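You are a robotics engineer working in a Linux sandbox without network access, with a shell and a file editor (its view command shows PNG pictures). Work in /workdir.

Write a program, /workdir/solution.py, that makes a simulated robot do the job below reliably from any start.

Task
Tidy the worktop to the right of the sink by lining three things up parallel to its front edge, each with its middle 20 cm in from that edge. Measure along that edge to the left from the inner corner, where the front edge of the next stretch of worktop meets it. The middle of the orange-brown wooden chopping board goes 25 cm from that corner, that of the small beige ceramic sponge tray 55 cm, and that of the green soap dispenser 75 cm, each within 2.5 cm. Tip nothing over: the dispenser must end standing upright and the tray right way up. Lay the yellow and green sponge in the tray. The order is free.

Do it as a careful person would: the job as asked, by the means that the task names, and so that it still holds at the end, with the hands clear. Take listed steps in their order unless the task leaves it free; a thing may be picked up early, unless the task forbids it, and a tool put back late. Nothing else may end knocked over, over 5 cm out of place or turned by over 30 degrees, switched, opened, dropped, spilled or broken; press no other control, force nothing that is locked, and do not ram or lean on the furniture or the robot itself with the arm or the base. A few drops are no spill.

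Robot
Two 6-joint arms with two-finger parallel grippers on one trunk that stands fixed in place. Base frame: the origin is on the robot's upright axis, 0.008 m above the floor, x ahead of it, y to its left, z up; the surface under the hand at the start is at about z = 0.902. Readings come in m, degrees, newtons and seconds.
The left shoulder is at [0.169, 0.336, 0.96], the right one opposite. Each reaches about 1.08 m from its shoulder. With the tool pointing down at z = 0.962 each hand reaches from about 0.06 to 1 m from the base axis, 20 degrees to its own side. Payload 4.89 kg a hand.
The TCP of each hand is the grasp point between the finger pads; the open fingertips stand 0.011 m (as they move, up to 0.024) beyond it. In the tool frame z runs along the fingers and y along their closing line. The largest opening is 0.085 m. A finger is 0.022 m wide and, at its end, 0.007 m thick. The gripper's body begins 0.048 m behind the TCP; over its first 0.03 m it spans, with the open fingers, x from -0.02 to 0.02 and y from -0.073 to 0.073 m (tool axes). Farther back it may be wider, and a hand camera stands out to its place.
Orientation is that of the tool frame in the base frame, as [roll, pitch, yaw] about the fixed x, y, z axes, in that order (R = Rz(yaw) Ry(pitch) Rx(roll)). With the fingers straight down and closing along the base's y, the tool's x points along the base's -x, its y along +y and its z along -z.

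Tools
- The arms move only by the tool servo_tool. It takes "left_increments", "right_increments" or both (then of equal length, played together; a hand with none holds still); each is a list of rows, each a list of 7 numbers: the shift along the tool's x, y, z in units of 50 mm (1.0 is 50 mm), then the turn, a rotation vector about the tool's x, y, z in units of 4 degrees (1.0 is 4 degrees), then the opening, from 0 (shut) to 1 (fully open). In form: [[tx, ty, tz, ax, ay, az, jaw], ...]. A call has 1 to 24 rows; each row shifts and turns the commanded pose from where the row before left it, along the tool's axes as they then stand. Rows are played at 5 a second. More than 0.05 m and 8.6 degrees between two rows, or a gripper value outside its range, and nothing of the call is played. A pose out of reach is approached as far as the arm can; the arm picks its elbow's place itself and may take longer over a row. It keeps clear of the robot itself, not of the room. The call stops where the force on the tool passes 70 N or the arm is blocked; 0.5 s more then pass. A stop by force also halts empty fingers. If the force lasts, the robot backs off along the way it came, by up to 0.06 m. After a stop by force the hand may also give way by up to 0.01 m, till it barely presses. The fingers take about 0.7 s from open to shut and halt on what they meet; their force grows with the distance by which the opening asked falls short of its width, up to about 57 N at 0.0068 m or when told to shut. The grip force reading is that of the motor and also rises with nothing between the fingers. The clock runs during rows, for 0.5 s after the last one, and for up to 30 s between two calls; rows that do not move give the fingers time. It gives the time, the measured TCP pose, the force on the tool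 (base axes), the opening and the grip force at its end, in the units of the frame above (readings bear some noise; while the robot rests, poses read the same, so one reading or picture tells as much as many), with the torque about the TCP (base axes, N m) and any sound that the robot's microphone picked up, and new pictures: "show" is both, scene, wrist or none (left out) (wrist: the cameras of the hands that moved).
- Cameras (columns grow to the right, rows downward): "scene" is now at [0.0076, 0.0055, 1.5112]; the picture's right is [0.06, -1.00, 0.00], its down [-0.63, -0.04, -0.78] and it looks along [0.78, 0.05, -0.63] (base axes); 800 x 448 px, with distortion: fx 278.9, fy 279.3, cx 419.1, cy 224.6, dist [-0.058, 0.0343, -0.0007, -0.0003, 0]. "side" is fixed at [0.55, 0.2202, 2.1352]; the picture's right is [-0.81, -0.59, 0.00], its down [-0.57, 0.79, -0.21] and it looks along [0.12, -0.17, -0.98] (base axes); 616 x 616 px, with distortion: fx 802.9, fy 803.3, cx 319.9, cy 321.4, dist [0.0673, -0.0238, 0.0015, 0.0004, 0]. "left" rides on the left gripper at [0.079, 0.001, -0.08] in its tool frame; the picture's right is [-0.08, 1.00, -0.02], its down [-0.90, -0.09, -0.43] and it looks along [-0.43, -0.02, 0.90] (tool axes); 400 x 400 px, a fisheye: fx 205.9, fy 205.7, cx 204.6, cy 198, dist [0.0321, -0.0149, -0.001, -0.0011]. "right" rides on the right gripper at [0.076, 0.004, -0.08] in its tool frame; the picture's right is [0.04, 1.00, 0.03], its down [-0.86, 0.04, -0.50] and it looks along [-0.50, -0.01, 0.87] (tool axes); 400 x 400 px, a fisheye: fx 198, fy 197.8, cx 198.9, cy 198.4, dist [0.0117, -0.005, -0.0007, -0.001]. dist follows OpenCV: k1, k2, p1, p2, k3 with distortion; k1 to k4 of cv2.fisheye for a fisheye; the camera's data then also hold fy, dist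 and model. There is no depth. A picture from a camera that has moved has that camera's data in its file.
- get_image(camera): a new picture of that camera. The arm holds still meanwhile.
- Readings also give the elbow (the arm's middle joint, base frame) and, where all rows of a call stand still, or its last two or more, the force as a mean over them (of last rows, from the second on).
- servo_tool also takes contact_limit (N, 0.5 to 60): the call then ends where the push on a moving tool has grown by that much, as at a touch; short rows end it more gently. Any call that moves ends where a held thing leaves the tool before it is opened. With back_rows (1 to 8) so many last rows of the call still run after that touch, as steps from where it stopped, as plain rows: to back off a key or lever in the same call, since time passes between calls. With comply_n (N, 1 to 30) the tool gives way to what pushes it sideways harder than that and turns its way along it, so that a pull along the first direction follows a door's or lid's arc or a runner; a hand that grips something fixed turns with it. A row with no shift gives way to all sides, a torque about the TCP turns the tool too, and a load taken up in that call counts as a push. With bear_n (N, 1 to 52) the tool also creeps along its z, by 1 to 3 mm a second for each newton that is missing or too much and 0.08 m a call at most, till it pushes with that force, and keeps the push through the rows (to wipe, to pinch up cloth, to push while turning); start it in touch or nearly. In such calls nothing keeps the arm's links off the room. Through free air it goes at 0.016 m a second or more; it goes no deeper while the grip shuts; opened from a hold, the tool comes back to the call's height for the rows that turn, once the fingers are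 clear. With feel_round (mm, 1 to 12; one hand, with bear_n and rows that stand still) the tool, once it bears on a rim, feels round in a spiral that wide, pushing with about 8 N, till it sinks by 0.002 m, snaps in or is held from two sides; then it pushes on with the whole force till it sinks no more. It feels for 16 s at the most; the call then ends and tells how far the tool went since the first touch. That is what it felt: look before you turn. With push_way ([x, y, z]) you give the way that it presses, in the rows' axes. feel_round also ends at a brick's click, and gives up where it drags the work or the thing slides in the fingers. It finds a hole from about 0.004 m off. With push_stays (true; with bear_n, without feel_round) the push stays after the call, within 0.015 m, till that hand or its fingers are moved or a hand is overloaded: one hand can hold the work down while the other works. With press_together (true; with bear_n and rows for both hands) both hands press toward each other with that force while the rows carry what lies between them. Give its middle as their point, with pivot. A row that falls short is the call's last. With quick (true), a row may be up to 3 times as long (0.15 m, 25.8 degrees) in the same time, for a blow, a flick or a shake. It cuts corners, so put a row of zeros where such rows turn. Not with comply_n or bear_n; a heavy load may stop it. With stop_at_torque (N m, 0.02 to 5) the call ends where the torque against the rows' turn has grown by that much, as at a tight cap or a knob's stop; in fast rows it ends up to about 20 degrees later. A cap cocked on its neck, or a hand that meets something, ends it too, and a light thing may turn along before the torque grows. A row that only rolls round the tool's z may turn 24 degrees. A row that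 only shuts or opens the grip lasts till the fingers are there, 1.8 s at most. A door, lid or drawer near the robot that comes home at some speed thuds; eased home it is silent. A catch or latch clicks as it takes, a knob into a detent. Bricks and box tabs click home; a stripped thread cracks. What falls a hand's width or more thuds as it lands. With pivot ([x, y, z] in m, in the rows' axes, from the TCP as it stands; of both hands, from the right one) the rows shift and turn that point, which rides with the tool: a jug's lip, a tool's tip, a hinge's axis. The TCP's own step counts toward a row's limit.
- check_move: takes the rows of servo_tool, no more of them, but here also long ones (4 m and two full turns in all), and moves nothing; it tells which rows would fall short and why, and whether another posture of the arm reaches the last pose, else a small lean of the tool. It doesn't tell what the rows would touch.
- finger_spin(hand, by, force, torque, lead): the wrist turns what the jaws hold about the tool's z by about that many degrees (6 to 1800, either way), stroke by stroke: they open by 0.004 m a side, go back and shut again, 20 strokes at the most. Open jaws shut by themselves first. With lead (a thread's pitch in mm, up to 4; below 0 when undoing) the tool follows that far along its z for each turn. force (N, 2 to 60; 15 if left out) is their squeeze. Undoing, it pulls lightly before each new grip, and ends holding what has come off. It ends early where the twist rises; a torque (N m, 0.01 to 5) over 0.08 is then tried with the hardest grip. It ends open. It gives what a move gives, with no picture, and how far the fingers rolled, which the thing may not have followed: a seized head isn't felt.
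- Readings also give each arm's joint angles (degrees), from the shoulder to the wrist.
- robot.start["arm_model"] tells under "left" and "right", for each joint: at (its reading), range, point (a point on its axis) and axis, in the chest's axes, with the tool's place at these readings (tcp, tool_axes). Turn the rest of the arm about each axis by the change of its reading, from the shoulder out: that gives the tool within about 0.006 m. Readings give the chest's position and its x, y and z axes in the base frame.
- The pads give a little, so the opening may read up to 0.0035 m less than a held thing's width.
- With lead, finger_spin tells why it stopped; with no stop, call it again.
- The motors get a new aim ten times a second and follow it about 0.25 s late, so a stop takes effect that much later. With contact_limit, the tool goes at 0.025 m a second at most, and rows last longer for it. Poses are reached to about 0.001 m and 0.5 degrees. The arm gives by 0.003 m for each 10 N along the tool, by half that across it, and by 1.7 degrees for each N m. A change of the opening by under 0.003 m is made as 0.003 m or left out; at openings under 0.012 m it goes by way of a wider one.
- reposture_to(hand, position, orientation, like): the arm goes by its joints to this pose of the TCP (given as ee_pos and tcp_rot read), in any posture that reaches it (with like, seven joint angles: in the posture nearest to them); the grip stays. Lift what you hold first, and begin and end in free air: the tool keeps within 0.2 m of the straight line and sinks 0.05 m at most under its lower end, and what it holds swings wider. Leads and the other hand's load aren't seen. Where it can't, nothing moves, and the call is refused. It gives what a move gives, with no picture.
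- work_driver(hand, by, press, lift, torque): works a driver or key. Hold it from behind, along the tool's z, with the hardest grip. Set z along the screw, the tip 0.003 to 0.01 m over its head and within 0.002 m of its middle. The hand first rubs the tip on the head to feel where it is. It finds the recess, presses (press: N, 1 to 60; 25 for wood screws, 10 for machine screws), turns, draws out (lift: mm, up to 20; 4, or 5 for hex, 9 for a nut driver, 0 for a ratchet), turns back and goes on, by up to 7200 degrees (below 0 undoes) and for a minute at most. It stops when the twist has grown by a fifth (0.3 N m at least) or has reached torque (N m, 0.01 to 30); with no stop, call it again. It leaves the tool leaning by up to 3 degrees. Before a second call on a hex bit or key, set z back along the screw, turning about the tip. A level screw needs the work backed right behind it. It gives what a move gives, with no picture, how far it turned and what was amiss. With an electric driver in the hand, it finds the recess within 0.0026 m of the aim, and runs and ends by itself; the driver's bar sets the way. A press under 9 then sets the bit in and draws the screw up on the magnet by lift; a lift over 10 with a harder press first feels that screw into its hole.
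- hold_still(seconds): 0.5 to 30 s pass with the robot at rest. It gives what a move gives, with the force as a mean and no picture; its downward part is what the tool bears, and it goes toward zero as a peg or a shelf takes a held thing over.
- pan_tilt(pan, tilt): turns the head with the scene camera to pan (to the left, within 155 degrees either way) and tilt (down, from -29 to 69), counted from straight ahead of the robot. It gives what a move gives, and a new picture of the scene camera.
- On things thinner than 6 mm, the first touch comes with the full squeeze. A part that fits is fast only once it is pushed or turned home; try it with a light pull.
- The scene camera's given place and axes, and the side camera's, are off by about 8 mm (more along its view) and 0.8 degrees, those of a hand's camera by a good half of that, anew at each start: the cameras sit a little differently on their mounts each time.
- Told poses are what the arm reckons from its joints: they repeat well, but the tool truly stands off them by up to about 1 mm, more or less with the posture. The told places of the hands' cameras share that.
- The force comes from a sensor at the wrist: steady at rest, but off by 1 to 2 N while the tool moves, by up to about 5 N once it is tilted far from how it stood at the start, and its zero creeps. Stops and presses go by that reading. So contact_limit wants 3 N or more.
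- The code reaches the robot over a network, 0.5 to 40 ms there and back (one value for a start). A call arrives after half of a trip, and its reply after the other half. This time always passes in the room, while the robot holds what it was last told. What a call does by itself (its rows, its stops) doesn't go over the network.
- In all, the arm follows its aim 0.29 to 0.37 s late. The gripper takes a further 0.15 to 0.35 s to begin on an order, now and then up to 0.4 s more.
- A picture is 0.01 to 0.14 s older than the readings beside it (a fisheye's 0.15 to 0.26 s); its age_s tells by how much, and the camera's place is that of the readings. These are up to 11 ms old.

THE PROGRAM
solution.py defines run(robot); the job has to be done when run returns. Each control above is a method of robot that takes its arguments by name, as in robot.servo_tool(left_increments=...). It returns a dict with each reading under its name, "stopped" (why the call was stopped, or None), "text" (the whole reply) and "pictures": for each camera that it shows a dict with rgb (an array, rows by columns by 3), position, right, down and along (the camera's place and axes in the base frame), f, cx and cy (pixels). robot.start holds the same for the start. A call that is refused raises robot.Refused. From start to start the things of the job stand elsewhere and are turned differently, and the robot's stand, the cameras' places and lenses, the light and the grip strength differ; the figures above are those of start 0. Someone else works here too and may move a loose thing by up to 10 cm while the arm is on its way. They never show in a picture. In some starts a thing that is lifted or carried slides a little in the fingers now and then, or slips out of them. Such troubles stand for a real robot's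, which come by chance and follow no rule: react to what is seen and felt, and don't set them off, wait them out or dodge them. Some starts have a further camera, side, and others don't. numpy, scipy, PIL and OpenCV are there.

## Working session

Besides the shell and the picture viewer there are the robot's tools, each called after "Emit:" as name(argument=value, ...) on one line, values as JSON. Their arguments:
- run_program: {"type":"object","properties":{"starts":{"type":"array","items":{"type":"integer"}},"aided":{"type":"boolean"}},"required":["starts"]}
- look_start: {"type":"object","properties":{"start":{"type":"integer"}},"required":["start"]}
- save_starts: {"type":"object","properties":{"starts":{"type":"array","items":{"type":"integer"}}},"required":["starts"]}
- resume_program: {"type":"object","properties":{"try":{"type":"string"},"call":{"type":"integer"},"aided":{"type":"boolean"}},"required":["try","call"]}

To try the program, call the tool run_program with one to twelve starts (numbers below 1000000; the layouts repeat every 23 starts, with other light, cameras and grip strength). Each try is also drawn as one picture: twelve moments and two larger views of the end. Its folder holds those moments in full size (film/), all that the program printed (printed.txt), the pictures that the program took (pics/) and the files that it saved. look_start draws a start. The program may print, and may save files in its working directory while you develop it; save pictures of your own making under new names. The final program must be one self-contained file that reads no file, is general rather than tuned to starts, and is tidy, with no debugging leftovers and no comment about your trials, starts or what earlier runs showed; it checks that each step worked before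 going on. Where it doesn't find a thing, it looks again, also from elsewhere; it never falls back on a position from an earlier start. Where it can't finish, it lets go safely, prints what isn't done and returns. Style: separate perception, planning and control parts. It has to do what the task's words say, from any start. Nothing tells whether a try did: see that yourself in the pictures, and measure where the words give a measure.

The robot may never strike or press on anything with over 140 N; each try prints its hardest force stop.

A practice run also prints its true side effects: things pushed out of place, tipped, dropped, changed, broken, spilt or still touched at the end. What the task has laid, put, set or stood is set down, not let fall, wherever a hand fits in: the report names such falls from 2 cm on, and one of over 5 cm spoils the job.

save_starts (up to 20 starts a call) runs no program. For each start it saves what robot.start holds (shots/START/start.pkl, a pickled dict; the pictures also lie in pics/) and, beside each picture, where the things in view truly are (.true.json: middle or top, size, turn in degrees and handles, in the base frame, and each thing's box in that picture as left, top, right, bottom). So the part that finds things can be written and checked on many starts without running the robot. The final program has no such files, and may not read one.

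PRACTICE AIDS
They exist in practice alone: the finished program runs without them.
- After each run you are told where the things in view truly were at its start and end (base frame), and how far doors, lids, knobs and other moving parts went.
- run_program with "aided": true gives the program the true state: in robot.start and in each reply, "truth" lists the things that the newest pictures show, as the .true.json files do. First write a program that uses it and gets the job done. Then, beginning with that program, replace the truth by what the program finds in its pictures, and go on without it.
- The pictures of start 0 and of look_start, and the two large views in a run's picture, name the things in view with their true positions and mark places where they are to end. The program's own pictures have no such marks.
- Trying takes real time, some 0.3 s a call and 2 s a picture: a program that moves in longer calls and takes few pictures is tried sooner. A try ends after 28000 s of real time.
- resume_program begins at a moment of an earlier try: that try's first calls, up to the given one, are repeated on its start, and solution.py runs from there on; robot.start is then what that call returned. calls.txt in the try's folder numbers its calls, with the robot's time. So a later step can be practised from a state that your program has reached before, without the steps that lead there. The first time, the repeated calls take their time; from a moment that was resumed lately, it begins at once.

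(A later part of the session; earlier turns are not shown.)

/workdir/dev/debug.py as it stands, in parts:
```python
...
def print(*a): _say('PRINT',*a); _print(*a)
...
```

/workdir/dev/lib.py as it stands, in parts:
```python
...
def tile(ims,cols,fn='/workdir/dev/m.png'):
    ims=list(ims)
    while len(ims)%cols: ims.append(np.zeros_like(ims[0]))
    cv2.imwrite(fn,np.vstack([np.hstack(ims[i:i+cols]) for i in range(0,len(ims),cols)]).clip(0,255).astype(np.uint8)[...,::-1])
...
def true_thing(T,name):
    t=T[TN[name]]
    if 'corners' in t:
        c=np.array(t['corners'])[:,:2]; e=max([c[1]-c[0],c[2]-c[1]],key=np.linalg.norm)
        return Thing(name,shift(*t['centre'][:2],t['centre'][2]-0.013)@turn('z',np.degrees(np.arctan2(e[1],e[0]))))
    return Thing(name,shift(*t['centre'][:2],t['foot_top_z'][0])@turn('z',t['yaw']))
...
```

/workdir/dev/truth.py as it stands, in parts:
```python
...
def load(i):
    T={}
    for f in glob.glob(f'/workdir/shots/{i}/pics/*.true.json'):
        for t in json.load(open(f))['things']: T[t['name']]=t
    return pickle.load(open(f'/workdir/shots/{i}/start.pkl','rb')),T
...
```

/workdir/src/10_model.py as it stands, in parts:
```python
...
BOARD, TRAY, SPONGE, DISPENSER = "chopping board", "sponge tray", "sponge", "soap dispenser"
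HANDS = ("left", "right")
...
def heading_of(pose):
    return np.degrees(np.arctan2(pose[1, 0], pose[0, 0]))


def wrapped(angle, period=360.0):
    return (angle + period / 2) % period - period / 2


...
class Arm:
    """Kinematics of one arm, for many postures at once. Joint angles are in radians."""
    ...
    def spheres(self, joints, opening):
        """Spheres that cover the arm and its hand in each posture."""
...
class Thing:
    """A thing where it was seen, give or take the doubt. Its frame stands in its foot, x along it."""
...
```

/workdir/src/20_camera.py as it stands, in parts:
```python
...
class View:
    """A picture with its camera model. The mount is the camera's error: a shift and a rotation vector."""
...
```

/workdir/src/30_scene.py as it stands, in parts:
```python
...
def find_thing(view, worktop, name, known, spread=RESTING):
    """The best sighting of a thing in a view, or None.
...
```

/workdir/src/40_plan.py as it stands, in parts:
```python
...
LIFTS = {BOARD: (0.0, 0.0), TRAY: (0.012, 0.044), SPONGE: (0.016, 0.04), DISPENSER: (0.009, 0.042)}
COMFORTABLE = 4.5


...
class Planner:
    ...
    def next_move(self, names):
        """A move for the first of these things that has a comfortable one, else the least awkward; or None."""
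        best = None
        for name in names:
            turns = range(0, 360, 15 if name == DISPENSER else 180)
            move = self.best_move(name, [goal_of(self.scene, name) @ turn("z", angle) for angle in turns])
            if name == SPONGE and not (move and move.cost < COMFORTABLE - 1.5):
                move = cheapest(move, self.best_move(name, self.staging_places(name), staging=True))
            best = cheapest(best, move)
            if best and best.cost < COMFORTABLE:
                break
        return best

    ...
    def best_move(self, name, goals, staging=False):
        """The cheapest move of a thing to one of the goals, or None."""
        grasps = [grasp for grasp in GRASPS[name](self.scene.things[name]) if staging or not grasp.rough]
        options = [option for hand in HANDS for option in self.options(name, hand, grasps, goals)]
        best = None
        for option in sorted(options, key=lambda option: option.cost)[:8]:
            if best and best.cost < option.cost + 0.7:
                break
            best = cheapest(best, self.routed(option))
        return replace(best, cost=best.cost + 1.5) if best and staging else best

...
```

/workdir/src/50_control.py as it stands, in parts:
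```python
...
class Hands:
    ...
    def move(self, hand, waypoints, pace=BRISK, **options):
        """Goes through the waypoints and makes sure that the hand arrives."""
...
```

```bash
cd /workdir && cat src/50_control.py src/60_job.py
```

```text
# --------------------------------------------------------------------------------------------------
# Control
# --------------------------------------------------------------------------------------------------

ROWS_PER_CALL, ROW_SHIFT, ROW_TURN = 24, 0.05, 4.0
# Paces, as the metres and the degrees of one row.
BRISK, STEADY, GENTLE = (0.04, 8.0), (0.012, 3.0), (0.003, 1.5)
TOUCH_FORCE, SLIDING_FORCE = 4.0, 20.0


class Mishap(Exception):
    """A step that didn't work."""


class Displaced(Mishap):
    """A thing is no longer where the step took it to be."""


class Hands:
    """Moves the two arms, and keeps their latest readings and their cameras' mounts."""

    def __init__(self, robot):
        self.robot, self.state = robot, robot.start
        self.arms = {hand: Arm(robot.start, hand) for hand in HANDS}
        self.mounts = {hand: np.zeros(6) for hand in HANDS}
        self.jaws = {hand: min(1.0, self.opening(hand) / FULL_OPENING) for hand in HANDS}
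        self.holding = {hand: False for hand in HANDS}

    def pose(self, hand):
        return shift(*self.state[f"{hand}_ee_pos"]) @ turn("xyz", self.state[f"{hand}_tcp_rot"])

    def opening(self, hand):
        return max(0.0, self.state[f"{hand}_gripper_width"])

    def spheres(self, hand):
        joints = np.radians(self.state[f"{hand}_joint angles"])[self.arms[hand].used]
        return self.arms[hand].spheres(joints[None], self.opening(hand))[0]

    def look(self, hand):
        """A view from the hand's camera, once the hand has come to rest."""
        self.state = self.robot.hold_still(seconds=0.5)
        picture = self.robot.get_image(camera=hand)["pictures"][hand]
        return View(hand, picture, np.vstack([self.spheres(each) for each in HANDS]), self.mounts[hand])

    def play(self, hand, rows, **options):
        """Plays the rows; gives the reason why they were stopped, or None."""
        for first in range(0, len(rows), ROWS_PER_CALL):
            increments = [[*map(float, row), self.jaws[hand]] for row in rows[first:first + ROWS_PER_CALL]]
            try:
                self.state = self.robot.servo_tool(**{f"{hand}_increments": increments}, **options)
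            except self.robot.Refused as refusal:
                raise Mishap(f"a move was refused: {refusal}") from refusal
            if "left the tool" in (self.state["stopped"] or "") and self.holding[hand]:
                self.holding[hand] = False
                raise Displaced("it slipped out of the fingers")
            if self.state["stopped"]:
                return self.state["stopped"]
        return None

    def rows(self, hand, waypoints, pace):
        poses = along([self.pose(hand), *waypoints], *pace)
        steps = inverse(poses[:-1]) @ poses[1:]
        turns = Rotation.from_matrix(steps[:, :3, :3]).as_rotvec(degrees=True)
        return np.hstack([steps[:, :3, 3] / ROW_SHIFT, turns / ROW_TURN])

    def move(self, hand, waypoints, pace=BRISK, **options):
        """Goes through the waypoints and makes sure that the hand arrives."""
        stopped = self.play(hand, self.rows(hand, waypoints, pace), **options)
        if stopped and "left the tool" in stopped:  # The fingers came off what they had only been touching.
            stopped = self.play(hand, self.rows(hand, waypoints, pace), **options)
        distance, angle = apart(self.pose(hand), waypoints[-1])
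        if stopped or distance > 0.012 or angle > 4:
            raise Mishap(stopped or f"the {hand} hand fell short")

    def feel_for(self, hand, pose):
        """Goes gently toward the pose and stops at a touch; tells whether there was one."""
        stopped = self.play(hand, self.rows(hand, [pose], GENTLE), contact_limit=TOUCH_FORCE)
        if stopped and "force" not in stopped:
            raise Mishap(stopped)
        return bool(stopped)

    def press(self, hand):
        stopped = self.play(hand, np.zeros((6, 6)), bear_n=SLIDING_FORCE)
        if stopped or abs(self.state[f"{hand}_force"][2]) < SLIDING_FORCE / 2:
            raise Mishap(stopped or "the fingers don't bear on anything")

    def grip(self, hand, opening):
        """Drives the fingers toward the opening; gives the opening at which they halt."""
        self.jaws[hand] = float(np.clip(opening / FULL_OPENING, 0, 1))
        for _ in range(3):
            before = self.opening(hand)
            if abs(before - opening) < 0.002:
                break
            self.play(hand, np.zeros((1, 6)))
            if abs(self.opening(hand) - before) < 0.001:
                break
        return self.opening(hand)


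# --------------------------------------------------------------------------------------------------
# The job
# --------------------------------------------------------------------------------------------------

ORDER = (BOARD, TRAY, SPONGE, DISPENSER)
MOST_ATTEMPTS = 8
# The middle of the region in which the worktop's corner is sought.
SEARCH_FRAME = shift(0.35, -0.6, 0.91)
# Looks over the worktop: in from the edge, left of the corner, heading, lean.
FIRST_LOOKS = [(0.22, 0.36, 0, 0), (0.19, 0.5, 40, -15), (0.09, 0.28, -40, -5)]
SPARE_LOOKS = [(0.08, 0.4, 0, -15), (0.1, 0.2, 45, -15), (0.25, 0.5, -30, -10)]
OVERVIEWS = {"right": [(0.12, 0.13, 30, -10), (0.28, 0.4, 10, 20)],
             "left": [(0.12, 0.72, 0, 0), (0.3, 0.58, -40, 20), (0.32, 0.74, 30, 25), (0.36, 0.72, -75, 0)]}
# The opening asked while a thing is held, and the readings that tell that it is.
SQUEEZES = {TRAY: 0.0, SPONGE: 0.04, DISPENSER: 0.036}
HELD_WIDTHS = {TRAY: (0.0015, 0.009), SPONGE: (0.034, 0.056), DISPENSER: (0.043, 0.06)}


class Job:
    def __init__(self, robot):
        self.hands, self.scene = Hands(robot), Scene(SEARCH_FRAME)
        self.planner = Planner(self.hands, self.scene)
        self.attempts = dict.fromkeys(ORDER, 0)
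        self.placings = dict.fromkeys(ORDER, 0)

    # ---- Getting about ----

    def travel(self, hand, target):
        way = self.planner.way_to(hand, target)
        if way is None:
            raise Mishap(f"the {hand} hand has no free way")
        self.hands.move(hand, way)

    def park(self, hand):
        if apart(self.hands.pose(hand), self.planner.parking(hand))[0] > 0.025:
            self.travel(hand, self.planner.parking(hand))

    def look_from(self, hand, inward, leftward, heading=0, lean=0):
        """A view from about there over the worktop."""
        wanted = self.scene.worktop @ shift(inward, leftward, TRAVEL_HEIGHT) @ pointing(heading, lean)
        pose = self.planner.viewpoint(hand, wanted)
        if pose is None:
            raise Mishap(f"the {hand} hand can't get to where it is to look from")
        self.park(other_hand(hand))
        self.travel(hand, pose)
        self.hands.grip(hand, FULL_OPENING)
        return self.hands.look(hand)

    # ---- Looking ----

    def calibrate(self, hand, views, height_spread):
        """Finds the mount of a hand's camera and the worktop's height; tells whether that worked."""
        for _ in range(2):
            found = calibrate(views, self.scene.worktop[2, 3], height_spread)
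            if found is None:
                return False
            self.hands.mounts[hand], height = found
            self.scene.worktop = shift(0, 0, height - self.scene.worktop[2, 3]) @ self.scene.worktop
            for view in views:
                view.remount(self.hands.mounts[hand])
        return True

    def find_worktop(self, views, reach, swing, witnesses):
        """Puts the worktop's frame on its inner corner, taking more views till that shows."""
        for look in [None, *SPARE_LOOKS]:
            if look:
                views.append(self.look_from("right", *look))
            if not self.calibrate("right", [view for view in views if view.camera == "right"], 0.02):
                continue
            edge = find_front_edge(views, self.scene.worktop, reach, swing)
            corner = None if edge is None else find_corner(views, edge, witnesses)
            if corner is not None:
                self.scene.worktop = corner
                return
        raise Mishap("the worktop's front edge and inner corner weren't found")

    def survey(self):
        """Finds the worktop and all that is on it."""
        views = [self.look_from("right", *look) for look in FIRST_LOOKS]
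        self.find_worktop(views, reach=0.22, swing=14, witnesses=1)
        views += [self.look_from("right", *look) for look in OVERVIEWS["right"]]
        self.find_worktop(views, reach=0.03, swing=2, witnesses=2)
        left_views = [self.look_from("left", *look) for look in OVERVIEWS["left"]]
        self.calibrate("left", left_views, 0.0005)
        self.scene.take_stock(views + left_views)

    def locate(self, name):
        """Looks for a thing from above where it was, then from all round; tells whether it showed."""
        looks = [(hand, *look) for hand in HANDS for look in OVERVIEWS[hand]]
        if name in self.scene.things:
            thing = self.scene.things[name] = replace(self.scene.things[name], doubt=Thing.doubt)
            inward, leftward, _ = transform(inverse(self.scene.worktop), thing.place)
            hand = "left" if thing.place[1] > 0 else "right"
            looks.insert(0, (hand, min(inward, 0.35), leftward, 0, 20 * (inward > 0.35)))
        if any(name in self.scene.observe(self.look_from(*look)) for look in looks):
            return True
        self.scene.things.pop(name, None)
        return False

    # ---- Handling ----

    def approach(self, move):
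        """Brings the hand onto the thing in stages, and looks after each whether it still lies there."""
        hand, name = move.hand, move.name
        aim = planned = move.grasp.on(self.scene.things[name])
        self.park(other_hand(hand))
        self.travel(hand, aim @ shift(0, 0, -STANDOFFS[name][0]))
        self.hands.grip(hand, move.grasp.opening)
        for standoff in (*STANDOFFS[name][1:], 0):
            if name not in self.scene.observe(self.hands.look(hand)):
                raise Mishap("it doesn't show where it was")
            aim = move.grasp.on(self.scene.things[name])
            if not near(aim, planned, 0.02, 10):
                raise Displaced("it lies elsewhere now")
            if standoff or name != BOARD:
                self.hands.move(hand, [aim @ shift(0, 0, -standoff)], STEADY, contact_limit=TOUCH_FORCE + 1)
            elif not self.hands.feel_for(hand, aim @ shift(0, 0, 0.007)):
                raise Mishap("the fingers didn't meet it")
        self.scene.observe(self.hands.look(hand))
        if not near(move.grasp.on(self.scene.things[name]), aim, 0.012, 10):
            raise Displaced("it lies elsewhere now")

    def slide(self, move):
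        """Slides the board along the route under the fingertips, and then by as much as it lags."""
        self.hands.press(move.hand)
        for route in (move.route, [move.goal], [move.goal]):
            hold = inverse(self.scene.things[BOARD].pose) @ self.hands.pose(move.hand)
            self.hands.move(move.hand, [pose @ hold for pose in route], STEADY, bear_n=SLIDING_FORCE)
            self.scene.things[BOARD] = Thing(BOARD, move.goal)
            self.scene.observe(self.hands.look(move.hand))
            if near(self.scene.things[BOARD].pose, move.goal, 0.004, 1.2):
                break

    def check_hold(self, move):
        """Makes sure that the thing is in the fingers; gives the tool's pose in its frame as it is seen."""
        least, most = HELD_WIDTHS[move.name]
        if not least < self.hands.opening(move.hand) < most:
            raise Mishap("it isn't in the fingers")
        view, tool = self.hands.look(move.hand), self.hands.pose(move.hand)
        self.scene.things[move.name] = Thing(move.name, tool @ inverse(move.grasp.hold))
        seen = find_thing(view, self.scene.worktop, move.name, self.scene.things, HELD)
        if not shows_at(view, self.scene.worktop, self.scene.things[move.name]):
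            raise Mishap("it doesn't show in the fingers")
        return inverse(seen.pose) @ tool if seen else move.grasp.hold

    def carry(self, move):
        """Takes the thing up, carries it along the route and sets it down at the goal."""
        hand, hold = move.hand, move.grasp.hold
        lift = move.route[0][2, 3] - self.scene.things[move.name].place[2]
        self.hands.holding[hand] = True
        self.hands.grip(hand, SQUEEZES[move.name])
        self.hands.move(hand, [shift(0, 0, lift) @ self.hands.pose(hand)], GENTLE)
        self.check_hold(move)
        self.hands.move(hand, [pose @ hold for pose in move.route[1:]], STEADY)
        self.check_hold(move)
        self.set_down(move)

    def set_down(self, move):
        """Lowers what the hand holds till it stands."""
        tool = self.hands.pose(move.hand)
        held = Thing(move.name, tool @ inverse(move.grasp.hold))
        drop = held.place[2] - at_rest(held, self.scene.worktop, self.scene.things).place[2]
        beyond = -0.003 if move.name == SPONGE else 0.003  # The squeezed sponge bulges downward.
        self.hands.holding[move.hand] = False
        self.hands.feel_for(move.hand, shift(0, 0, -drop - beyond) @ tool)

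    def let_go_of_sponge(self, move):
        """Foam clings to the pads, so the fingers wipe it off and rise only a little till it is seen lying.

        They open no wider than the tray allows while they are in it.
        """
        hand, hold = move.hand, move.grasp.hold
        lying = at_rest(Thing(SPONGE, self.hands.pose(hand) @ inverse(hold)), self.scene.worktop, self.scene.things)
        for twist in (5, 12, 12, 15):
            wipe = [(0, 0), (0.011, twist), (-0.009, -twist), (0, 0)]
            self.hands.grip(hand, 0.057)
            self.hands.move(hand, [lying.pose @ shift(x, 0, -0.002) @ turn("z", angle) @ hold for x, angle in wipe]
                            + [lying.pose @ shift(0, 0, 0.013) @ hold], (0.008, 4))
            self.hands.grip(hand, 0.07)
            self.hands.move(hand, [lying.pose @ shift(0, 0, 0.021) @ hold], STEADY)
            self.scene.things[SPONGE] = lying
            if SPONGE in self.scene.observe(self.hands.look(hand)) and self.scene.things[SPONGE].scale < 1.07:
                return

    def let_go(self, move):
        if move.name == SPONGE:
            self.let_go_of_sponge(move)
        else:
            self.hands.grip(move.hand, move.grasp.opening)

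    def withdraw(self, move):
        """Draws the hand back from the thing the way it came in."""
        tool = self.hands.pose(move.hand)
        grasp_level = self.scene.worktop[2, 3] + move.grasp.hold[2, 3]
        back = STANDOFFS[move.name][0] + (tool[2, 3] - grasp_level) / tool[2, 2]
        if back > 0.005:
            self.hands.move(move.hand, [tool @ shift(0, 0, -back)], STEADY)

    def attempt(self, move):
        """Makes a move. Whatever comes of it, the hand ends empty and the thing is looked at again."""
        hand, name = move.hand, move.name
        aim, in_touch = move.grasp.on(self.scene.things[name]), False
        self.attempts[name] += 1
        try:
            self.approach(move)
            in_touch = True
            (self.slide if name == BOARD else self.carry)(move)
            self.placings[name] += 1
        except Mishap as mishap:
            print(f"Starting again with the {name}: {mishap}")
            if not isinstance(mishap, Displaced):
                self.planner.failures.append((name, hand, aim))
            if self.hands.holding[hand]:
                self.set_down(move)
        if in_touch:
            self.scene.things[name] = Thing(name, self.hands.pose(hand) @ inverse(move.grasp.hold))
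            self.let_go(move)
        self.withdraw(move)
        if name not in self.scene.observe(self.hands.look(hand)):
            self.locate(name)

    # ---- The whole ----

    def in_place(self, name):
        """Whether a thing was seen at its goal. The bar is set high at first, well inside what is asked."""
        thing = self.scene.things.get(name)
        if thing is None or thing.doubt >= Thing.doubt:
            return False
        if name == SPONGE:
            offset = self.scene.sponge_offset()
            return offset is not None and (np.abs(transform(offset, OUTLINES[SPONGE])[:, :2]) < (0.085, 0.04)).all()
        offset = inverse(goal_of(self.scene, name)) @ thing.pose
        leeway = min(1 + 0.3 * self.placings[name], 2.2)
        askew = name != DISPENSER and abs(wrapped(heading_of(offset), 180)) > 2.5 * leeway
        return np.linalg.norm(offset[:2, 3]) < 0.009 * leeway and not askew

    def undone(self):
        return [name for name in ORDER if not self.in_place(name)]

    def next_move(self):
        names = [name for name in self.undone() if name in self.scene.things and self.attempts[name] < MOST_ATTEMPTS]
        if TRAY in names or TRAY not in self.scene.things:
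            names = [name for name in names if name != SPONGE]
        return self.planner.next_move(names)

    def inspect(self):
        """Looks at every thing afresh."""
        seen = set()
        for hand, leftward in (("left", 0.65), ("right", 0.35)):
            seen |= self.scene.observe(self.look_from(hand, FROM_EDGE, leftward, 0, 10))
        for name in ORDER:
            if name not in seen:
                self.locate(name)

    def work(self):
        self.survey()
        inspected = False
        while True:
            move = self.next_move()
            if move:
                self.attempt(move)
            elif inspected:
                return
            else:
                self.inspect()
            inspected = move is None


def run(robot):
    job = Job(robot)
    for step in (job.work, *(lambda hand=hand: job.park(hand) for hand in HANDS)):
        try:
            step()
        except Mishap as mishap:
            print(f"Stopped: {mishap}")
    print("Not done: " + ", ".join(job.undone()) if job.undone() else "Everything is in its place.")
```

```bash
cd /workdir && cat dev/debug.py dev/t12.py dev/lib.py dev/sec.py dev/mm.py dev/e6.py; nproc
```

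```text
# ---- DEBUG (dev only) ----
import pickle, time as _time
_TN={BOARD:'wooden chopping board',TRAY:'sponge tray',SPONGE:'sponge',DISPENSER:'soap dispenser'}
_T={}; _LOG=[]; _OUT=[]; _J=[]
def _say(*a): _OUT.append('%5.1f '%(_J[0].hands.state['time_s'] if _J else 0)+' '.join(str(x) for x in a))
def _true(name):
    t=_T.get(_TN[name])
    if t is None: return None
    if 'corners' in t:
        c=np.array(t['corners'])[:,:2]; e=max([c[1]-c[0],c[2]-c[1]],key=np.linalg.norm)
        return np.array(t['centre']),np.degrees(np.arctan2(e[1],e[0])),t.get('tilt'),t.get('foot_top_z',[0])[0]
    return np.array(t['centre']),t.get('yaw',0),t.get('tilt'),t.get('foot_top_z',[0])[0]
def _cmp(th):
    t=_true(th.name); uv=transform(inverse(_J[0].scene.worktop),th.place)
    s='%s(u%.3f v%.3f d%.0f s%.2f'%(th.name[-4:],uv[1],uv[0],th.doubt*1000,th.scale)
    if t: s+=' e%s/%.0f t%s'%(np.round((th.place-t[0])[:2]*1000).astype(int),0 if th.name==DISPENSER else wrapped(heading_of(th.pose)-t[1],180),t[2])
    return s+')'
class _Robot:
    def __init__(s,r): s.r=r; s.start=s.take(r.start); s.Refused=r.Refused
    def take(s,rep):
        for t in rep.get('truth') or []: _T[t['name']]=t
        return rep
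    def __getattr__(s,n):
        def f(**kw):
            rep=s.take(getattr(s.r,n)(**kw))
            if n=='get_image': _LOG.append(dict(tag='%d'%len(_LOG),cam=kw['camera'],pic=rep['pictures'][kw['camera']],st={**{k:v for k,v in _J[0].hands.state.items() if k not in('pictures','truth')},'arm_model':s.start['arm_model']},T=dict(_T),mount=_J[0].hands.mounts.get(kw['camera']),worktop=_J[0].scene.worktop,things={n:(t.pose,t.scale,t.doubt) for n,t in _J[0].scene.things.items()}))
            if n=='servo_tool':
                h='left' if 'left_increments' in kw else 'right'; rows=kw[h+'_increments']
                if rep['stopped'] or len(kw)>1 or len(rows)==1 or _J[0].hands.holding[h]: _say('   servo',h[0],len(rows),{k:v for k,v in kw.items() if 'incr' not in k},'h%.4f'%(rep[h+'_ee_pos'][2]-_J[0].scene.worktop[2,3]),'F',rep[h+'_force'],'M',rep[h+'_moment'],'w',rep[h+'_gripper_width'],rep[h+'_gripper_force'],(rep['stopped'] or '')[:90])
            return rep
        return f
def _wrap(cls,name,after):
    old=getattr(cls,name)
    def new(self,*a,**k):
        t=_time.process_time(); r=old(self,*a,**k); after(self,r,_time.process_time()-t,*a); return r
    setattr(cls,name,new)
def _frame(self,r,t,*a):
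    s=''
    if 'sink worktop' in _T:
        w=_T['sink worktop']; d=inverse(shift(*w['top'])@turn('z',w['yaw']+90)@shift(-0.15,-0.54))@self.scene.worktop; s='err %s yaw %.2f'%(np.round(d[:3,3]*1000,1),heading_of(d))
    _say('worktop',np.round(self.scene.worktop[:3,3],4),'%.2f'%heading_of(self.scene.worktop),s,'%.1fs'%t)
_wrap(Job,'find_worktop',_frame)
_wrap(Scene,'observe',lambda s,r,t,v:_say('#%d'%(len(_LOG)-1),v.camera[0],*[_cmp(s.things[n]) for n in ORDER if n in r]))
_wrap(Scene,'take_stock',lambda s,r,t,v:(_say('stock',*[_cmp(x) for x in s.things.values()],s.clutter.n,'%.1fs'%t),np.save('clutter.npy',s.clutter.data)))
_wrap(Planner,'next_move',lambda s,m,t,n:_say('PLAN',None if m is None else '%s %s c%.1f g%.1f skew%.0f hop%d rough%d'%(m.name,m.hand,m.cost,m.grasp.cost,m.grasp.skew,sum(p[2,3]-s.scene.worktop[2,3]>.03 for p in m.route),m.grasp.rough),'%.1fs'%t))
def _held(s,r,t,m,*a):
    d=m.grasp.hold@inverse(r); tr=_true(m.name); tool=s.hands.pose(m.hand)
    _say('#%d'%(len(_LOG)-1),'held',np.round(d[:3,3]*1000,1),np.round(Rotation.from_matrix(d[:3,:3]).as_rotvec(degrees=True),1),'' if not tr else 'true centre %s tilt %s foot %.3f'%(np.round(transform(m.grasp.hold@inverse(tool),tr[0])*1000,1),tr[2],tr[3]-s.scene.worktop[2,3]))
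_wrap(Job,'check_hold',_held)
_wrap(Job,'__init__',lambda s,r,t,*a:_J.append(s))
_print=print
def print(*a): _say('PRINT',*a); _print(*a)
_run=run
def run(robot):
    try: _run(_Robot(robot))
    finally:
        open('debug.txt','w').write('\n'.join(_OUT)+'\n'); pickle.dump(_LOG,open('log.pkl','wb'))
exec(open('/workdir/dev/lib.py').read())
sys.path.insert(0,'dev'); from truth import load
class FakeHands:
    def __init__(s,st): s.arms={h:Arm(st,h) for h in HANDS}; s.p={}
    def pose(s,h): return s.p[h]
    def opening(s,h): return 0.085
def whisk_pts(T):
    w=T['whisk']; 
    if 'corners' in w:
        c=np.array(w['corners'])[:,:2]; e=max([c[1]-c[0],c[2]-c[1]],key=np.linalg.norm); yaw=np.degrees(np.arctan2(e[1],e[0]))
    else: yaw=w['yaw']
    P=shift(*w['centre'][:2],T['sink worktop']['top'][2])@turn('z',yaw)
    return transform(P,np.vstack([grid(np.arange(-.11,.111,.006),np.arange(-.018,.019,.006),z).reshape(-1,3) for z in (.008,.018,.028)]))
if __name__=='__main__':
  jig=float(sys.argv[1]); rng=np.random.default_rng(int(sys.argv[2]))
  for i in [int(a) for a in sys.argv[3:]] or range(23):
    st,T=load(i); F=true_frame(T); sc=Scene(F)
    if any(TN[n] not in T for n in TN): print(i,'missing'); continue
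    sc.things={n:true_thing(T,n) for n in TN}
    if 'whisk' in T: sc.clutter=cKDTree(whisk_pts(T))
    H=FakeHands(st); P=Planner(H,sc); H.p={h:P.parking(h) for h in HANDS}
    todo=[BOARD,TRAY,SPONGE,DISPENSER]; out=[]; jigged=set()
    while todo and len(out)<7:
        t=time.time(); m=P.next_move([n for n in todo if n!=SPONGE or TRAY not in todo])
        if m is None: out.append('NONE %s %s'%(todo,[transform(inverse(F),sc.things[n].place)[:2] for n in todo])); break
        th=sc.things[m.name]
        if jig and m.name not in jigged:
            jigged.add(m.name)
            for k in range(50):
                a=rng.uniform(0,6.3); r=rng.uniform(0.04,jig); new=replace(th,pose=shift(r*np.cos(a),r*np.sin(a))@th.pose@turn('z',rng.uniform(-20,20)))
                b=transform(inverse(F),new.body()); oth=np.vstack([sc.clutter.data]+[x.body() for x in sc.things.values() if x is not th])
                if b[:,0].max()<.615 and b[:,0].min()>0 and b[:,1].max()<.94 and cKDTree(oth).query(new.body())[0].min()>.008: sc.things[m.name]=new; break
            continue
        H.p[other_hand(m.hand)]=P.parking(other_hand(m.hand))
        g=m.grasp.on(th); w=P.way_to(m.hand,g@shift(0,0,-STANDOFFS[m.name][0])); H.p[m.hand]=m.goal@m.grasp.hold@shift(0,0,-STANDOFFS[m.name][0]); w2=P.way_to(m.hand,P.parking(m.hand))
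        done=apart(m.goal,goal_of(sc,m.name))[0]<0.001
        out.append('%s%s %s c%.1f(g%.1f) L%.0f w%s%s %.0fs'%(m.name[-4:],'' if done else '*',m.hand[0],m.cost,m.grasp.cost,sum(p[2,3]-F[2,3]>.03 for p in m.route),len(w) if w else 'X',len(w2) if w2 else 'X',time.time()-t))
        sc.things[m.name]=replace(th,pose=m.goal)
        if done: todo.remove(m.name)
    print(i,' | '.join(out),flush=True)
import glob,pickle,sys,time
exec(compile(''.join(open(f).read() for f in sorted(glob.glob('/workdir/src/*.py'))),'ALL','exec'))
np.set_printoptions(precision=4,suppress=True,linewidth=170)
def true_frame(T):
    w=T['sink worktop']; return shift(*w['top'])@turn('z',w['yaw']+90)@shift(-0.15,-0.54)
def load_views(run):
    L=pickle.load(open(run+'/log.pkl','rb'))
    n=int(run.split('start')[-1]); s0=L[0]['st'] if 'arm_model' in L[0]['st'] else pickle.load(open(f'/workdir/shots/{n}/start.pkl','rb'))
    arms={h:Arm(s0,h) for h in HANDS}; V=[]
    for e in L:
        sp=np.vstack([arms[h].spheres(np.radians(e['st'][h+'_joint angles'])[arms[h].used][None],e['st'][h+'_gripper_width'])[0] for h in HANDS])
        v=View(e['cam'],e['pic'],sp,np.zeros(6)); v.tag=e['tag']; v.T=e['T']; v.st=e['st']; V.append(v)
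    return V,arms
def tile(ims,cols,fn='/workdir/dev/m.png'):
    ims=list(ims)
    while len(ims)%cols: ims.append(np.zeros_like(ims[0]))
    cv2.imwrite(fn,np.vstack([np.hstack(ims[i:i+cols]) for i in range(0,len(ims),cols)]).clip(0,255).astype(np.uint8)[...,::-1])
import os
def calibrated(run):
    V,arms=load_views(run); z=V[0].T['sink worktop']['top'][2]; fn='/workdir/dev/cal_'+os.path.basename(run)+'.pkl'
    if os.path.exists(fn): M=pickle.load(open(fn,'rb'))
    else:
        M={}
        for h in HANDS:
            vs=[v for v in V if v.camera==h][:7]
            for it in range(2):
                M[h]=calibrate(vs,z,0.0003)[0]
                for v in vs: v.remount(M[h])
        pickle.dump(M,open(fn,'wb'))
    for v in V:
        if v.camera in M: v.remount(M[v.camera])
    return V,arms
TN={BOARD:'wooden chopping board',TRAY:'sponge tray',SPONGE:'sponge',DISPENSER:'soap dispenser'}
def true_thing(T,name):
    t=T[TN[name]]
    if 'corners' in t:
        c=np.array(t['corners'])[:,:2]; e=max([c[1]-c[0],c[2]-c[1]],key=np.linalg.norm)
        return Thing(name,shift(*t['centre'][:2],t['centre'][2]-0.013)@turn('z',np.degrees(np.arctan2(e[1],e[0]))))
    return Thing(name,shift(*t['centre'][:2],t['foot_top_z'][0])@turn('z',t['yaw']))
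def sil(v,pts,pad=0):
    ax=unit(pts.mean(0)-v.eye); B=np.linalg.svd(ax[None])[2][1:]; d=pts-v.eye; eq=ConvexHull(d@B.T/(d@ax)[:,None]).equations
    r=v.pixel_rays@v.pose[:3,:3].T; dd=r@ax; return ((r@B.T/np.maximum(dd,1e-3)[...,None])@eq[:,:2].T+eq[:,2]).max(2)<pad
import sys,re
run,name,n=sys.argv[1],sys.argv[2],int(sys.argv[3]); skip=int(sys.argv[4]) if len(sys.argv)>4 else 0
L=open(run+'/debug.txt').read().splitlines(); on=False; out=[]
short={'sponge':'onge','sponge tray':'tray','soap dispenser':'nser','chopping board':'oard'}[name]
for l in L:
    if 'PLAN' in l: on=bool(re.search('PLAN %s (left|right)'%name,l))
    if on and not ("'contact_limit': 5" in l and 'stopped' not in l):
        l=re.sub(r' (?!%s)(oard|tray|onge|nser)\([^)]*\)'%short,'',l); l=re.sub(r' M \[[^\]]*\]','',l); l=re.sub(r'stopped in (row \d+) \(\w+ hand\): the (\w+ \w+).*',r'STOP \1 \2',l); out.append(l.replace('    servo',' s').replace('contact_limit','cl'))
print(run); print('\n'.join(out[skip:skip+n]))
import pickle,sys,cv2,numpy as np
cols=int(sys.argv[1]); sc=float(sys.argv[2]); ims=[]
for a in sys.argv[3:]:
    run,ids=a.split(':'); L=pickle.load(open('/workdir/runs/'+run+'/log.pkl','rb'))
    for i in map(int,ids.split(',')):
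        im=cv2.resize(L[i]['pic']['rgb'][::-1,::-1,::-1].copy(),None,fx=sc,fy=sc,interpolation=cv2.INTER_AREA if sc<1 else cv2.INTER_CUBIC)
        cv2.putText(im,f"{run[4:]} #{i}",(5,15),0,0.5,(0,255,255),1); ims.append(im)
while len(ims)%cols: ims.append(np.zeros_like(ims[0]))
cv2.imwrite('/workdir/dev/m.png',np.vstack([np.hstack(ims[i:i+cols]) for i in range(0,len(ims),cols)]))
def _run(robot):
    job=Job(robot); job.survey()
    for k in range(3):
        g=job.scene.worktop@shift(*((0.2,0.75) if k%2==0 else (0.14,0.86)))
        m=job.planner.best_move(DISPENSER,[g@turn('z',a) for a in range(0,360,15)])
        if m is None: _print('no plan'); break
        job.attempt(m)
2
```

```bash
cd /workdir && ls runs | tail -30; for r in runs/007_*; do echo $r; awk '/PLAN/{p=$3" "$4} / held /{print "   ",p,$0}' $r/debug.txt | grep -v "sponge left\|sponge right" | cut -c1-170; done
```

```text
005_start1
005_start11
005_start13
005_start15
005_start19
005_start22
005_start3
005_start4
005_start6
005_start8
006_start0
007_start1
007_start11
007_start12
007_start19
007_start2
007_start22
007_start8
007_start9
008_start12
008_start14
008_start19
008_start21
008_start22
008_start9
009_start10
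009_start14
009_start15
009_start19
009_start22
runs/007_start1
    chopping board  79.8    servo r 11 {} h0.0418 F [0.2, -0.1, -0.2] M [0.02, 0.02, 0.0] w 0.0851 0.0 stopped in row 3 (right hand): the held thing left the tool; the co
    sponge tray 111.4 #20 held [-1.   0.4  3.8] [ 2.5 -0.3 -0. ] true centre [ 0.3 -0.3 13.4] tilt 0 foot 0.013
    sponge tray 117.9 #21 held [-0.8  0.4  3.5] [ 2.9 -0.5  0.3] true centre [ 0.9 -0.2 13.9] tilt 1 foot 0.011
    soap dispenser 208.8 #37 held [-2.8  3.8 -1.1] [-1.7  6.7  0.6] true centre [-1.4 -0.7 82.9] tilt 0 foot 0.009
    soap dispenser 215.3 #38 held [-16.5   1.6   5.4] [-0.8 15.9  0.4] true centre [-1.9  0.  82.9] tilt 0 foot 0.009
runs/007_start11
    sponge tray 132.0 #22 held [-0.8  0.3  3.9] [ 3.1  0.2 -0.2] true centre [-0.3 -1.5 12.8] tilt 0 foot 0.011
    sponge tray 132.0    servo r 16 {} h0.0455 F [1.7, 0.3, 1.0] M [-0.09, 0.31, 0.03] w 0.0 37.4 stopped in row 9 (right hand): the held thing left the tool; the command
    sponge tray 134.5 PRINT Starting again with the sponge tray: stopped in row 9 (right hand): the held thing left the tool; the commanded pose is now the measured one
    sponge tray 168.9 #28 held [-8.7  1.   2.5] [ 5.5 19.  -5.8] true centre [ 4.8 -5.8  1.1] tilt 0 foot 0.010
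    sponge tray 173.1 #29 held [ 4.5 -0.8 -6.4] [2.3 0.2 0.3] true centre [ 5.5 -5.4  1.2] tilt 0 foot -0.001
    soap dispenser 338.6 #58 held [ 0.9  0.6 -3.1] [-1.8  5.4  0.3] true centre [ 0.9 -0.4 82.7] tilt 0 foot 0.008
    soap dispenser 346.7 #59 held [ 1.8  0.7 -2.6] [-1.8  5.   0.5] true centre [ 1.5 -0.6 83.1] tilt 0 foot 0.007
runs/007_start12
    sponge tray 114.1 #20 held [-1.4  1.5  1.8] [ 2.3  0.4 -0.2] true centre [-0.9  0.1 13.3] tilt 1 foot 0.013
    sponge tray 125.7 #21 held [-1.7  1.8  2.2] [2.9 0.1 0.2] true centre [-0.5 -0.  13.8] tilt 1 foot 0.012
    soap dispenser 245.5 #43 held [-0.  0.  0.] [0. 0. 0.] true centre [-1.7 -1.1 84.3] tilt 0 foot 0.009
    soap dispenser 254.7 #44 held [-0.  0.  0.] [0. 0. 0.] true centre [-1.7 -0.1 83.8] tilt 1 foot 0.010
runs/007_start19
    chopping board  80.5    servo r 11 {} h0.0465 F [0.4, 0.0, -0.1] M [0.01, 0.07, -0.02] w 0.0851 0.0 stopped in row 3 (right hand): the held thing left the tool; the c
    sponge tray 111.3 #20 held [0.5 1.  2.4] [ 0.9  2.  -0.1] true centre [ 0.3 -1.2 14.4] tilt 1 foot 0.012
    sponge tray 119.0 #21 held [ 1.1 -0.7  0. ] [ 0.9 -1.   1.1] true centre [ 0.2 -1.8 14.1] tilt 1 foot 0.011
    soap dispenser 213.4 #37 held [-7.7 -3.4  8.9] [-8.3 -9.9 -2.6] true centre [ 0.3 -0.1 84.4] tilt 0 foot 0.009
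    soap dispenser 222.7 #38 held [-9.  -0.1 -1.6] [ 2.6 16.3 -0.8] true centre [-0.1  0.4 83.3] tilt 0 foot 0.008
runs/007_start2
    chopping board  94.3    servo r 11 {} h0.0429 F [0.5, 0.2, -0.3] M [-0.03, 0.06, 0.0] w 0.0853 0.1 stopped in row 3 (right hand): the held thing left the tool; the co
    sponge tray 125.6 #23 held [ 0.9 -0.1 -5.1] [ 2.5 -1.  -0.9] true centre [-0.8 -4.7  1.3] tilt 0 foot 0.000
    sponge tray 131.8 #24 held [ 0.7 -1.6 -6.9] [ 2.9  0.6 -0.4] true centre [-0.4 -4.5  1.3] tilt 0 foot 0.000
    soap dispenser 255.6 #46 held [ 0.9  3.9 -2.1] [-0.6  2.8  0.2] true centre [ 3.6  0.2 82.8] tilt 0 foot 0.008
    soap dispenser 264.3 #47 held [ 2.6  4.2 -3.2] [-0.9  3.6 -0. ] true centre [ 3.  -0.3 83. ] tilt 0 foot 0.009
runs/007_start22
    chopping board  79.0    servo r 11 {} h0.0430 F [0.4, -0.2, -0.8] M [0.04, 0.06, -0.02] w 0.0851 0.0 stopped in row 3 (right hand): the held thing left the tool; the 
    sponge tray 124.9 #24 held [-1.2  0.5  1. ] [-1.2  1.3  0.8] true centre [ 0.7  1.9 13.7] tilt 0 foot 0.012
    sponge tray 131.5 #25 held [-1.2  0.6  1.1] [-1.6  0.5  0.1] true centre [-0.2  2.  13. ] tilt 1 foot 0.013
    soap dispenser 264.6 #48 held [ 3.8  1.4 -3. ] [2.3 3.8 0.3] true centre [ 2.2  0.1 83.9] tilt 0 foot 0.009
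    soap dispenser 273.4 #49 held [ 1.   1.7 -2.6] [ 1.7  7.8 -0.4] true centre [ 2.   0.9 84.1] tilt 0 foot 0.010
    sponge tray 305.6 #55 held [ 2.9  0.  -0.2] [ 0.5 -1.3  1.6] true centre [ 4.3  1.6 13.5] tilt 0 foot 0.012
    sponge tray 308.0 #56 held [0. 0. 0.] [-0.  0. -0.] true centre [ 4.5  2.5 14.2] tilt 1 foot 0.012
runs/007_start8
    sponge tray 122.2 #22 held [ 0.5 -1.9  1.1] [ 1.1  0.8 -0.5] true centre [ 0.6 -0.3 13.5] tilt 0 foot 0.011
    sponge tray 130.7 #23 held [ 0.5 -0.   3.2] [ 1.7 -2.5  0.3] true centre [ 0.2 -0.3 13. ] tilt 0 foot 0.012
    soap dispenser 218.9 #39 held [ 6.1  2.8 -4. ] [1.2 2.9 0.1] true centre [ 4.4 -1.1 83.6] tilt 0 foot 0.008
    soap dispenser 227.8 #40 held [ 6.1  2.  -3.9] [-0.2  4.5  0.6] true centre [ 3.5 -0.5 83.6] tilt 0 foot 0.008
runs/007_start9
    chopping board  80.6    servo r 11 {} h0.0422 F [-0.5, -0.3, 0.0] M [0.03, -0.07, -0.01] w 0.0853 0.0 stopped in row 3 (right hand): the held thing left the tool; the
    sponge tray 119.7 #20 held [1.1 0.4 1. ] [0.5 0.7 0.3] true centre [ 0.6 -1.4 13.3] tilt 0 foot 0.044
    sponge tray 127.8 #21 held [ 1.4  1.1 -0.5] [2.3 0.6 0.2] true centre [ 0.4 -1.9  9.5] tilt 1 foot 0.039
    soap dispenser 253.9 #43 held [-0.  0.  0.] [0. 0. 0.] true centre [ 1.6  0.3 83.3] tilt 0 foot 0.008
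    soap dispenser 262.3 #44 held [-0.  0.  0.] [0. 0. 0.] true centre [ 2.2 -0.2 80.6] tilt 0 foot 0.005
```

```bash
cd /workdir && python - <<'E'
import re
p='src/40_plan.py'; s=open(p).read()
s=s.replace("move and move.cost < COMFORTABLE - 1.5","move and move.cost < COMFORTABLE")
s=s.replace("cost=best.cost + 1.5)","cost=best.cost + SECOND_HANDLING)")
s=s.replace("COMFORTABLE = 4.5\n","# Costs: the most that a move may have to be taken at once, and that of taking a thing up a second time.\nCOMFORTABLE, SECOND_HANDLING = 4.5, 3.0\n")
open(p,'w').write(s)
E
(python dev/t12.py 0 0 0 1 2 3 4 5 6 7 8 9 10 11 > /tmp/a.txt & python dev/t12.py 0 0 12 13 14 15 16 17 18 19 20 21 22 > /tmp/b.txt; wait; cat /tmp/a.txt /tmp/b.txt)
```

```text
0 oard r c0.3(g0.0) L0 w33 0s | tray l c0.6(g0.0) L0 w33 0s | nser l c0.3(g0.0) L0 w33 1s | onge* r c5.0(g1.5) L0 w23 1s | onge r c1.7(g0.3) L6 w13 1s
1 oard r c0.2(g0.0) L0 w33 0s | tray l c0.7(g0.0) L0 w33 0s | onge r c2.8(g0.6) L6 w23 1s | nser l c0.3(g0.0) L0 w33 1s
2 oard r c0.3(g0.0) L0 w33 0s | tray l c0.8(g0.0) L0 w33 0s | nser l c0.3(g0.0) L0 w33 1s | onge* r c5.4(g1.0) L0 w23 1s | onge r c1.7(g0.1) L6 w13 1s
3 oard r c0.3(g0.0) L0 w33 0s | tray l c1.0(g0.0) L0 w33 0s | onge r c3.5(g0.0) L13 w23 8s | nser l c0.3(g0.0) L0 w33 0s
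4 oard r c0.3(g0.0) L0 w33 0s | tray l c0.5(g0.0) L0 w33 0s | onge r c3.5(g0.1) L7 w23 8s | nser l c0.3(g0.0) L0 w34 0s
5 oard r c0.3(g0.0) L0 w33 0s | tray l c0.5(g0.0) L0 w33 0s | onge r c2.7(g0.1) L7 w33 5s | nser l c0.3(g0.0) L0 w34 1s
6 oard r c0.3(g0.0) L0 w33 0s | tray l c0.5(g0.0) L0 w33 0s | onge l c2.0(g0.1) L7 w33 1s | nser l c0.3(g0.0) L0 w33 0s
7 oard r c0.3(g0.0) L0 w33 0s | tray l c0.5(g0.0) L0 w33 0s | onge r c4.0(g0.5) L7 w33 11s | nser l c0.3(g0.0) L0 w34 0s
8 oard r c0.3(g0.0) L0 w33 0s | tray r c0.5(g0.0) L0 w33 0s | onge r c2.8(g0.1) L7 w33 6s | nser r c0.3(g0.0) L0 w33 0s
9 oard r c0.3(g0.0) L0 w33 0s | nser l c0.3(g0.0) L0 w34 15s | tray r c5.3(g0.0) L11 w33 16s | onge r c2.0(g0.0) L7 w33 1s
10 oard r c0.3(g0.0) L0 w33 0s | tray l c0.5(g0.0) L0 w33 0s | onge r c3.4(g0.0) L15 w23 10s | nser l c0.3(g0.0) L0 w33 1s
11 oard r c0.2(g0.0) L0 w33 0s | tray l c0.5(g0.0) L0 w33 0s | nser l c0.3(g0.0) L0 w33 1s | onge* r c5.0(g1.5) L0 w23 1s | onge r c2.0(g0.1) L6 w23 0s
12 oard r c0.3(g0.0) L0 w33 0s | tray l c4.4(g0.0) L4 w33 12s | onge r c3.7(g0.0) L12 w23 9s | nser l c0.5(g0.0) L0 w34 0s
13 oard r c0.3(g0.0) L0 w33 0s | tray l c0.7(g0.0) L0 w33 0s | onge r c3.6(g0.3) L15 w23 8s | nser l c0.3(g0.0) L0 w34 0s
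14 oard r c0.3(g0.0) L0 w33 0s | tray l c1.2(g0.0) L0 w33 0s | onge l c2.0(g0.1) L7 w33 2s | nser l c0.3(g0.0) L0 w33 1s
15 oard r c0.3(g0.0) L0 w33 0s | tray l c0.5(g0.0) L0 w33 0s | onge l c1.7(g0.1) L7 w33 1s | nser l c0.3(g0.0) L0 w33 0s
16 oard r c0.2(g0.0) L0 w33 0s | tray l c0.5(g0.0) L0 w33 0s | onge l c2.1(g0.3) L6 w23 0s | nser l c0.3(g0.0) L0 w34 0s
17 oard r c0.3(g0.0) L0 w33 0s | tray l c0.5(g0.0) L0 w33 0s | onge r c4.0(g0.0) L6 w23 0s | nser l c0.3(g0.0) L0 w34 0s
18 oard r c0.3(g0.0) L0 w33 0s | tray l c0.5(g0.0) L0 w33 0s | nser l c0.3(g0.0) L0 w33 1s | onge* r c5.4(g1.3) L0 w23 2s | onge r c2.3(g0.0) L11 w13 3s
19 oard r c0.3(g0.0) L0 w33 0s | tray l c0.5(g0.0) L0 w33 0s | onge r c1.9(g0.1) L6 w33 0s | nser l c0.4(g0.0) L0 w34 0s
20 oard r c0.3(g0.0) L0 w33 0s | tray l c0.5(g0.0) L0 w33 0s | onge r c3.2(g0.6) L6 w23 0s | nser l c0.3(g0.0) L0 w33 0s
21 oard r c0.3(g0.0) L0 w33 0s | tray l c0.5(g0.0) L0 w33 0s | onge r c2.3(g0.0) L11 w33 5s | nser r c0.7(g0.0) L0 w33 0s
22 oard r c0.3(g0.0) L0 w33 0s | tray l c0.5(g0.0) L0 w33 0s | onge l c3.0(g0.0) L14 w23 7s | nser r c0.5(g0.0) L0 w33 1s
```

```bash
cd /workdir && cat > dev/t13.py <<'E'
exec(open('/workdir/dev/lib.py').read())
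import re
def logview(L,i):
    e=L[i]; arms={h:Arm(e['st'],h) for h in HANDS}
    sp=np.vstack([arms[h].spheres(np.radians(e['st'][h+'_joint angles'])[arms[h].used][None],e['st'][h+'_gripper_width'])[0] for h in HANDS])
    v=View(e['cam'],e['pic'],sp,e['mount']); return v,e['worktop'],{n:Thing(n,*t) for n,t in e['things'].items()},e['T']
if __name__=='__main__':
  ims=[]
  for run in sorted(glob.glob('runs/00[67]_*')):
    L=pickle.load(open(run+'/log.pkl','rb')); plan=None; k=0
    for l in open(run+'/debug.txt'):
        if 'PLAN' in l: plan=re.search('PLAN sponge (left|right)',l); k=0
        m=re.search(r'#(\d+) held',l)
        if m and plan:
            k+=1
            if k!=2: continue
            v,W,things,T=logview(L,int(m.group(1)))
            t=find_thing(v,W,TRAY,things); tt=true_thing(T,TRAY)
            print(run,m.group(1),'belief err',np.round((things[TRAY].place-tt.place)[:2]*1000),None if t is None else (np.round((t.place-tt.place)[:2]*1000),round(wrapped(heading_of(t.pose)-heading_of(tt.pose),180),1),round(t.doubt*1000,1),round(things[TRAY].doubt*1000,1)))
            ims.append(cv2.resize(v.rgb[::-1,::-1],None,fx=.75,fy=.75))
  tile(ims,5)
E
python dev/t13.py
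```

```text
runs/006_start0 26 belief err [1. 2.] (array([2., 0.]), np.float64(0.5), np.float64(6.9), np.float64(3.7))
runs/006_start0 42 belief err [ 1. -0.] (array([-0., -0.]), np.float64(-0.5), np.float64(3.9), np.float64(3.9))
runs/007_start1 28 belief err [1. 1.] (array([-1., -2.]), np.float64(0.4), np.float64(5.5), np.float64(3.8))
runs/007_start11 36 belief err [ 1. -1.] (array([-12.,  -2.]), np.float64(1.5), np.float64(8.0), np.float64(4.2))
runs/007_start11 43 belief err [-2. -8.] (array([0., 0.]), np.float64(0.0), np.float64(4.0), np.float64(7.8))
runs/007_start12 28 belief err [-0.  0.] (array([ 0., -0.]), np.float64(-0.2), np.float64(3.8), np.float64(3.9))
runs/007_start19 28 belief err [-1.  0.] (array([-1., -1.]), np.float64(0.7), np.float64(6.1), np.float64(3.9))
runs/007_start2 31 belief err [1. 1.] None
runs/007_start2 38 belief err [-11.  34.] (array([-6., -7.]), np.float64(8.8), np.float64(10.3), np.float64(14.7))
runs/007_start22 32 belief err [ 0. -1.] (array([ 0., -0.]), np.float64(-0.3), np.float64(3.6), np.float64(3.9))
runs/007_start22 40 belief err [44. 50.] (array([ 0., -2.]), np.float64(-0.3), np.float64(4.9), np.float64(9.7))
runs/007_start8 30 belief err [1. 0.] (array([2., 1.]), np.float64(-0.2), np.float64(3.7), np.float64(3.9))
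runs/007_start9 28 belief err [-0. -1.] (array([-4., -4.]), np.float64(3.7), np.float64(5.8), np.float64(4.2))
```

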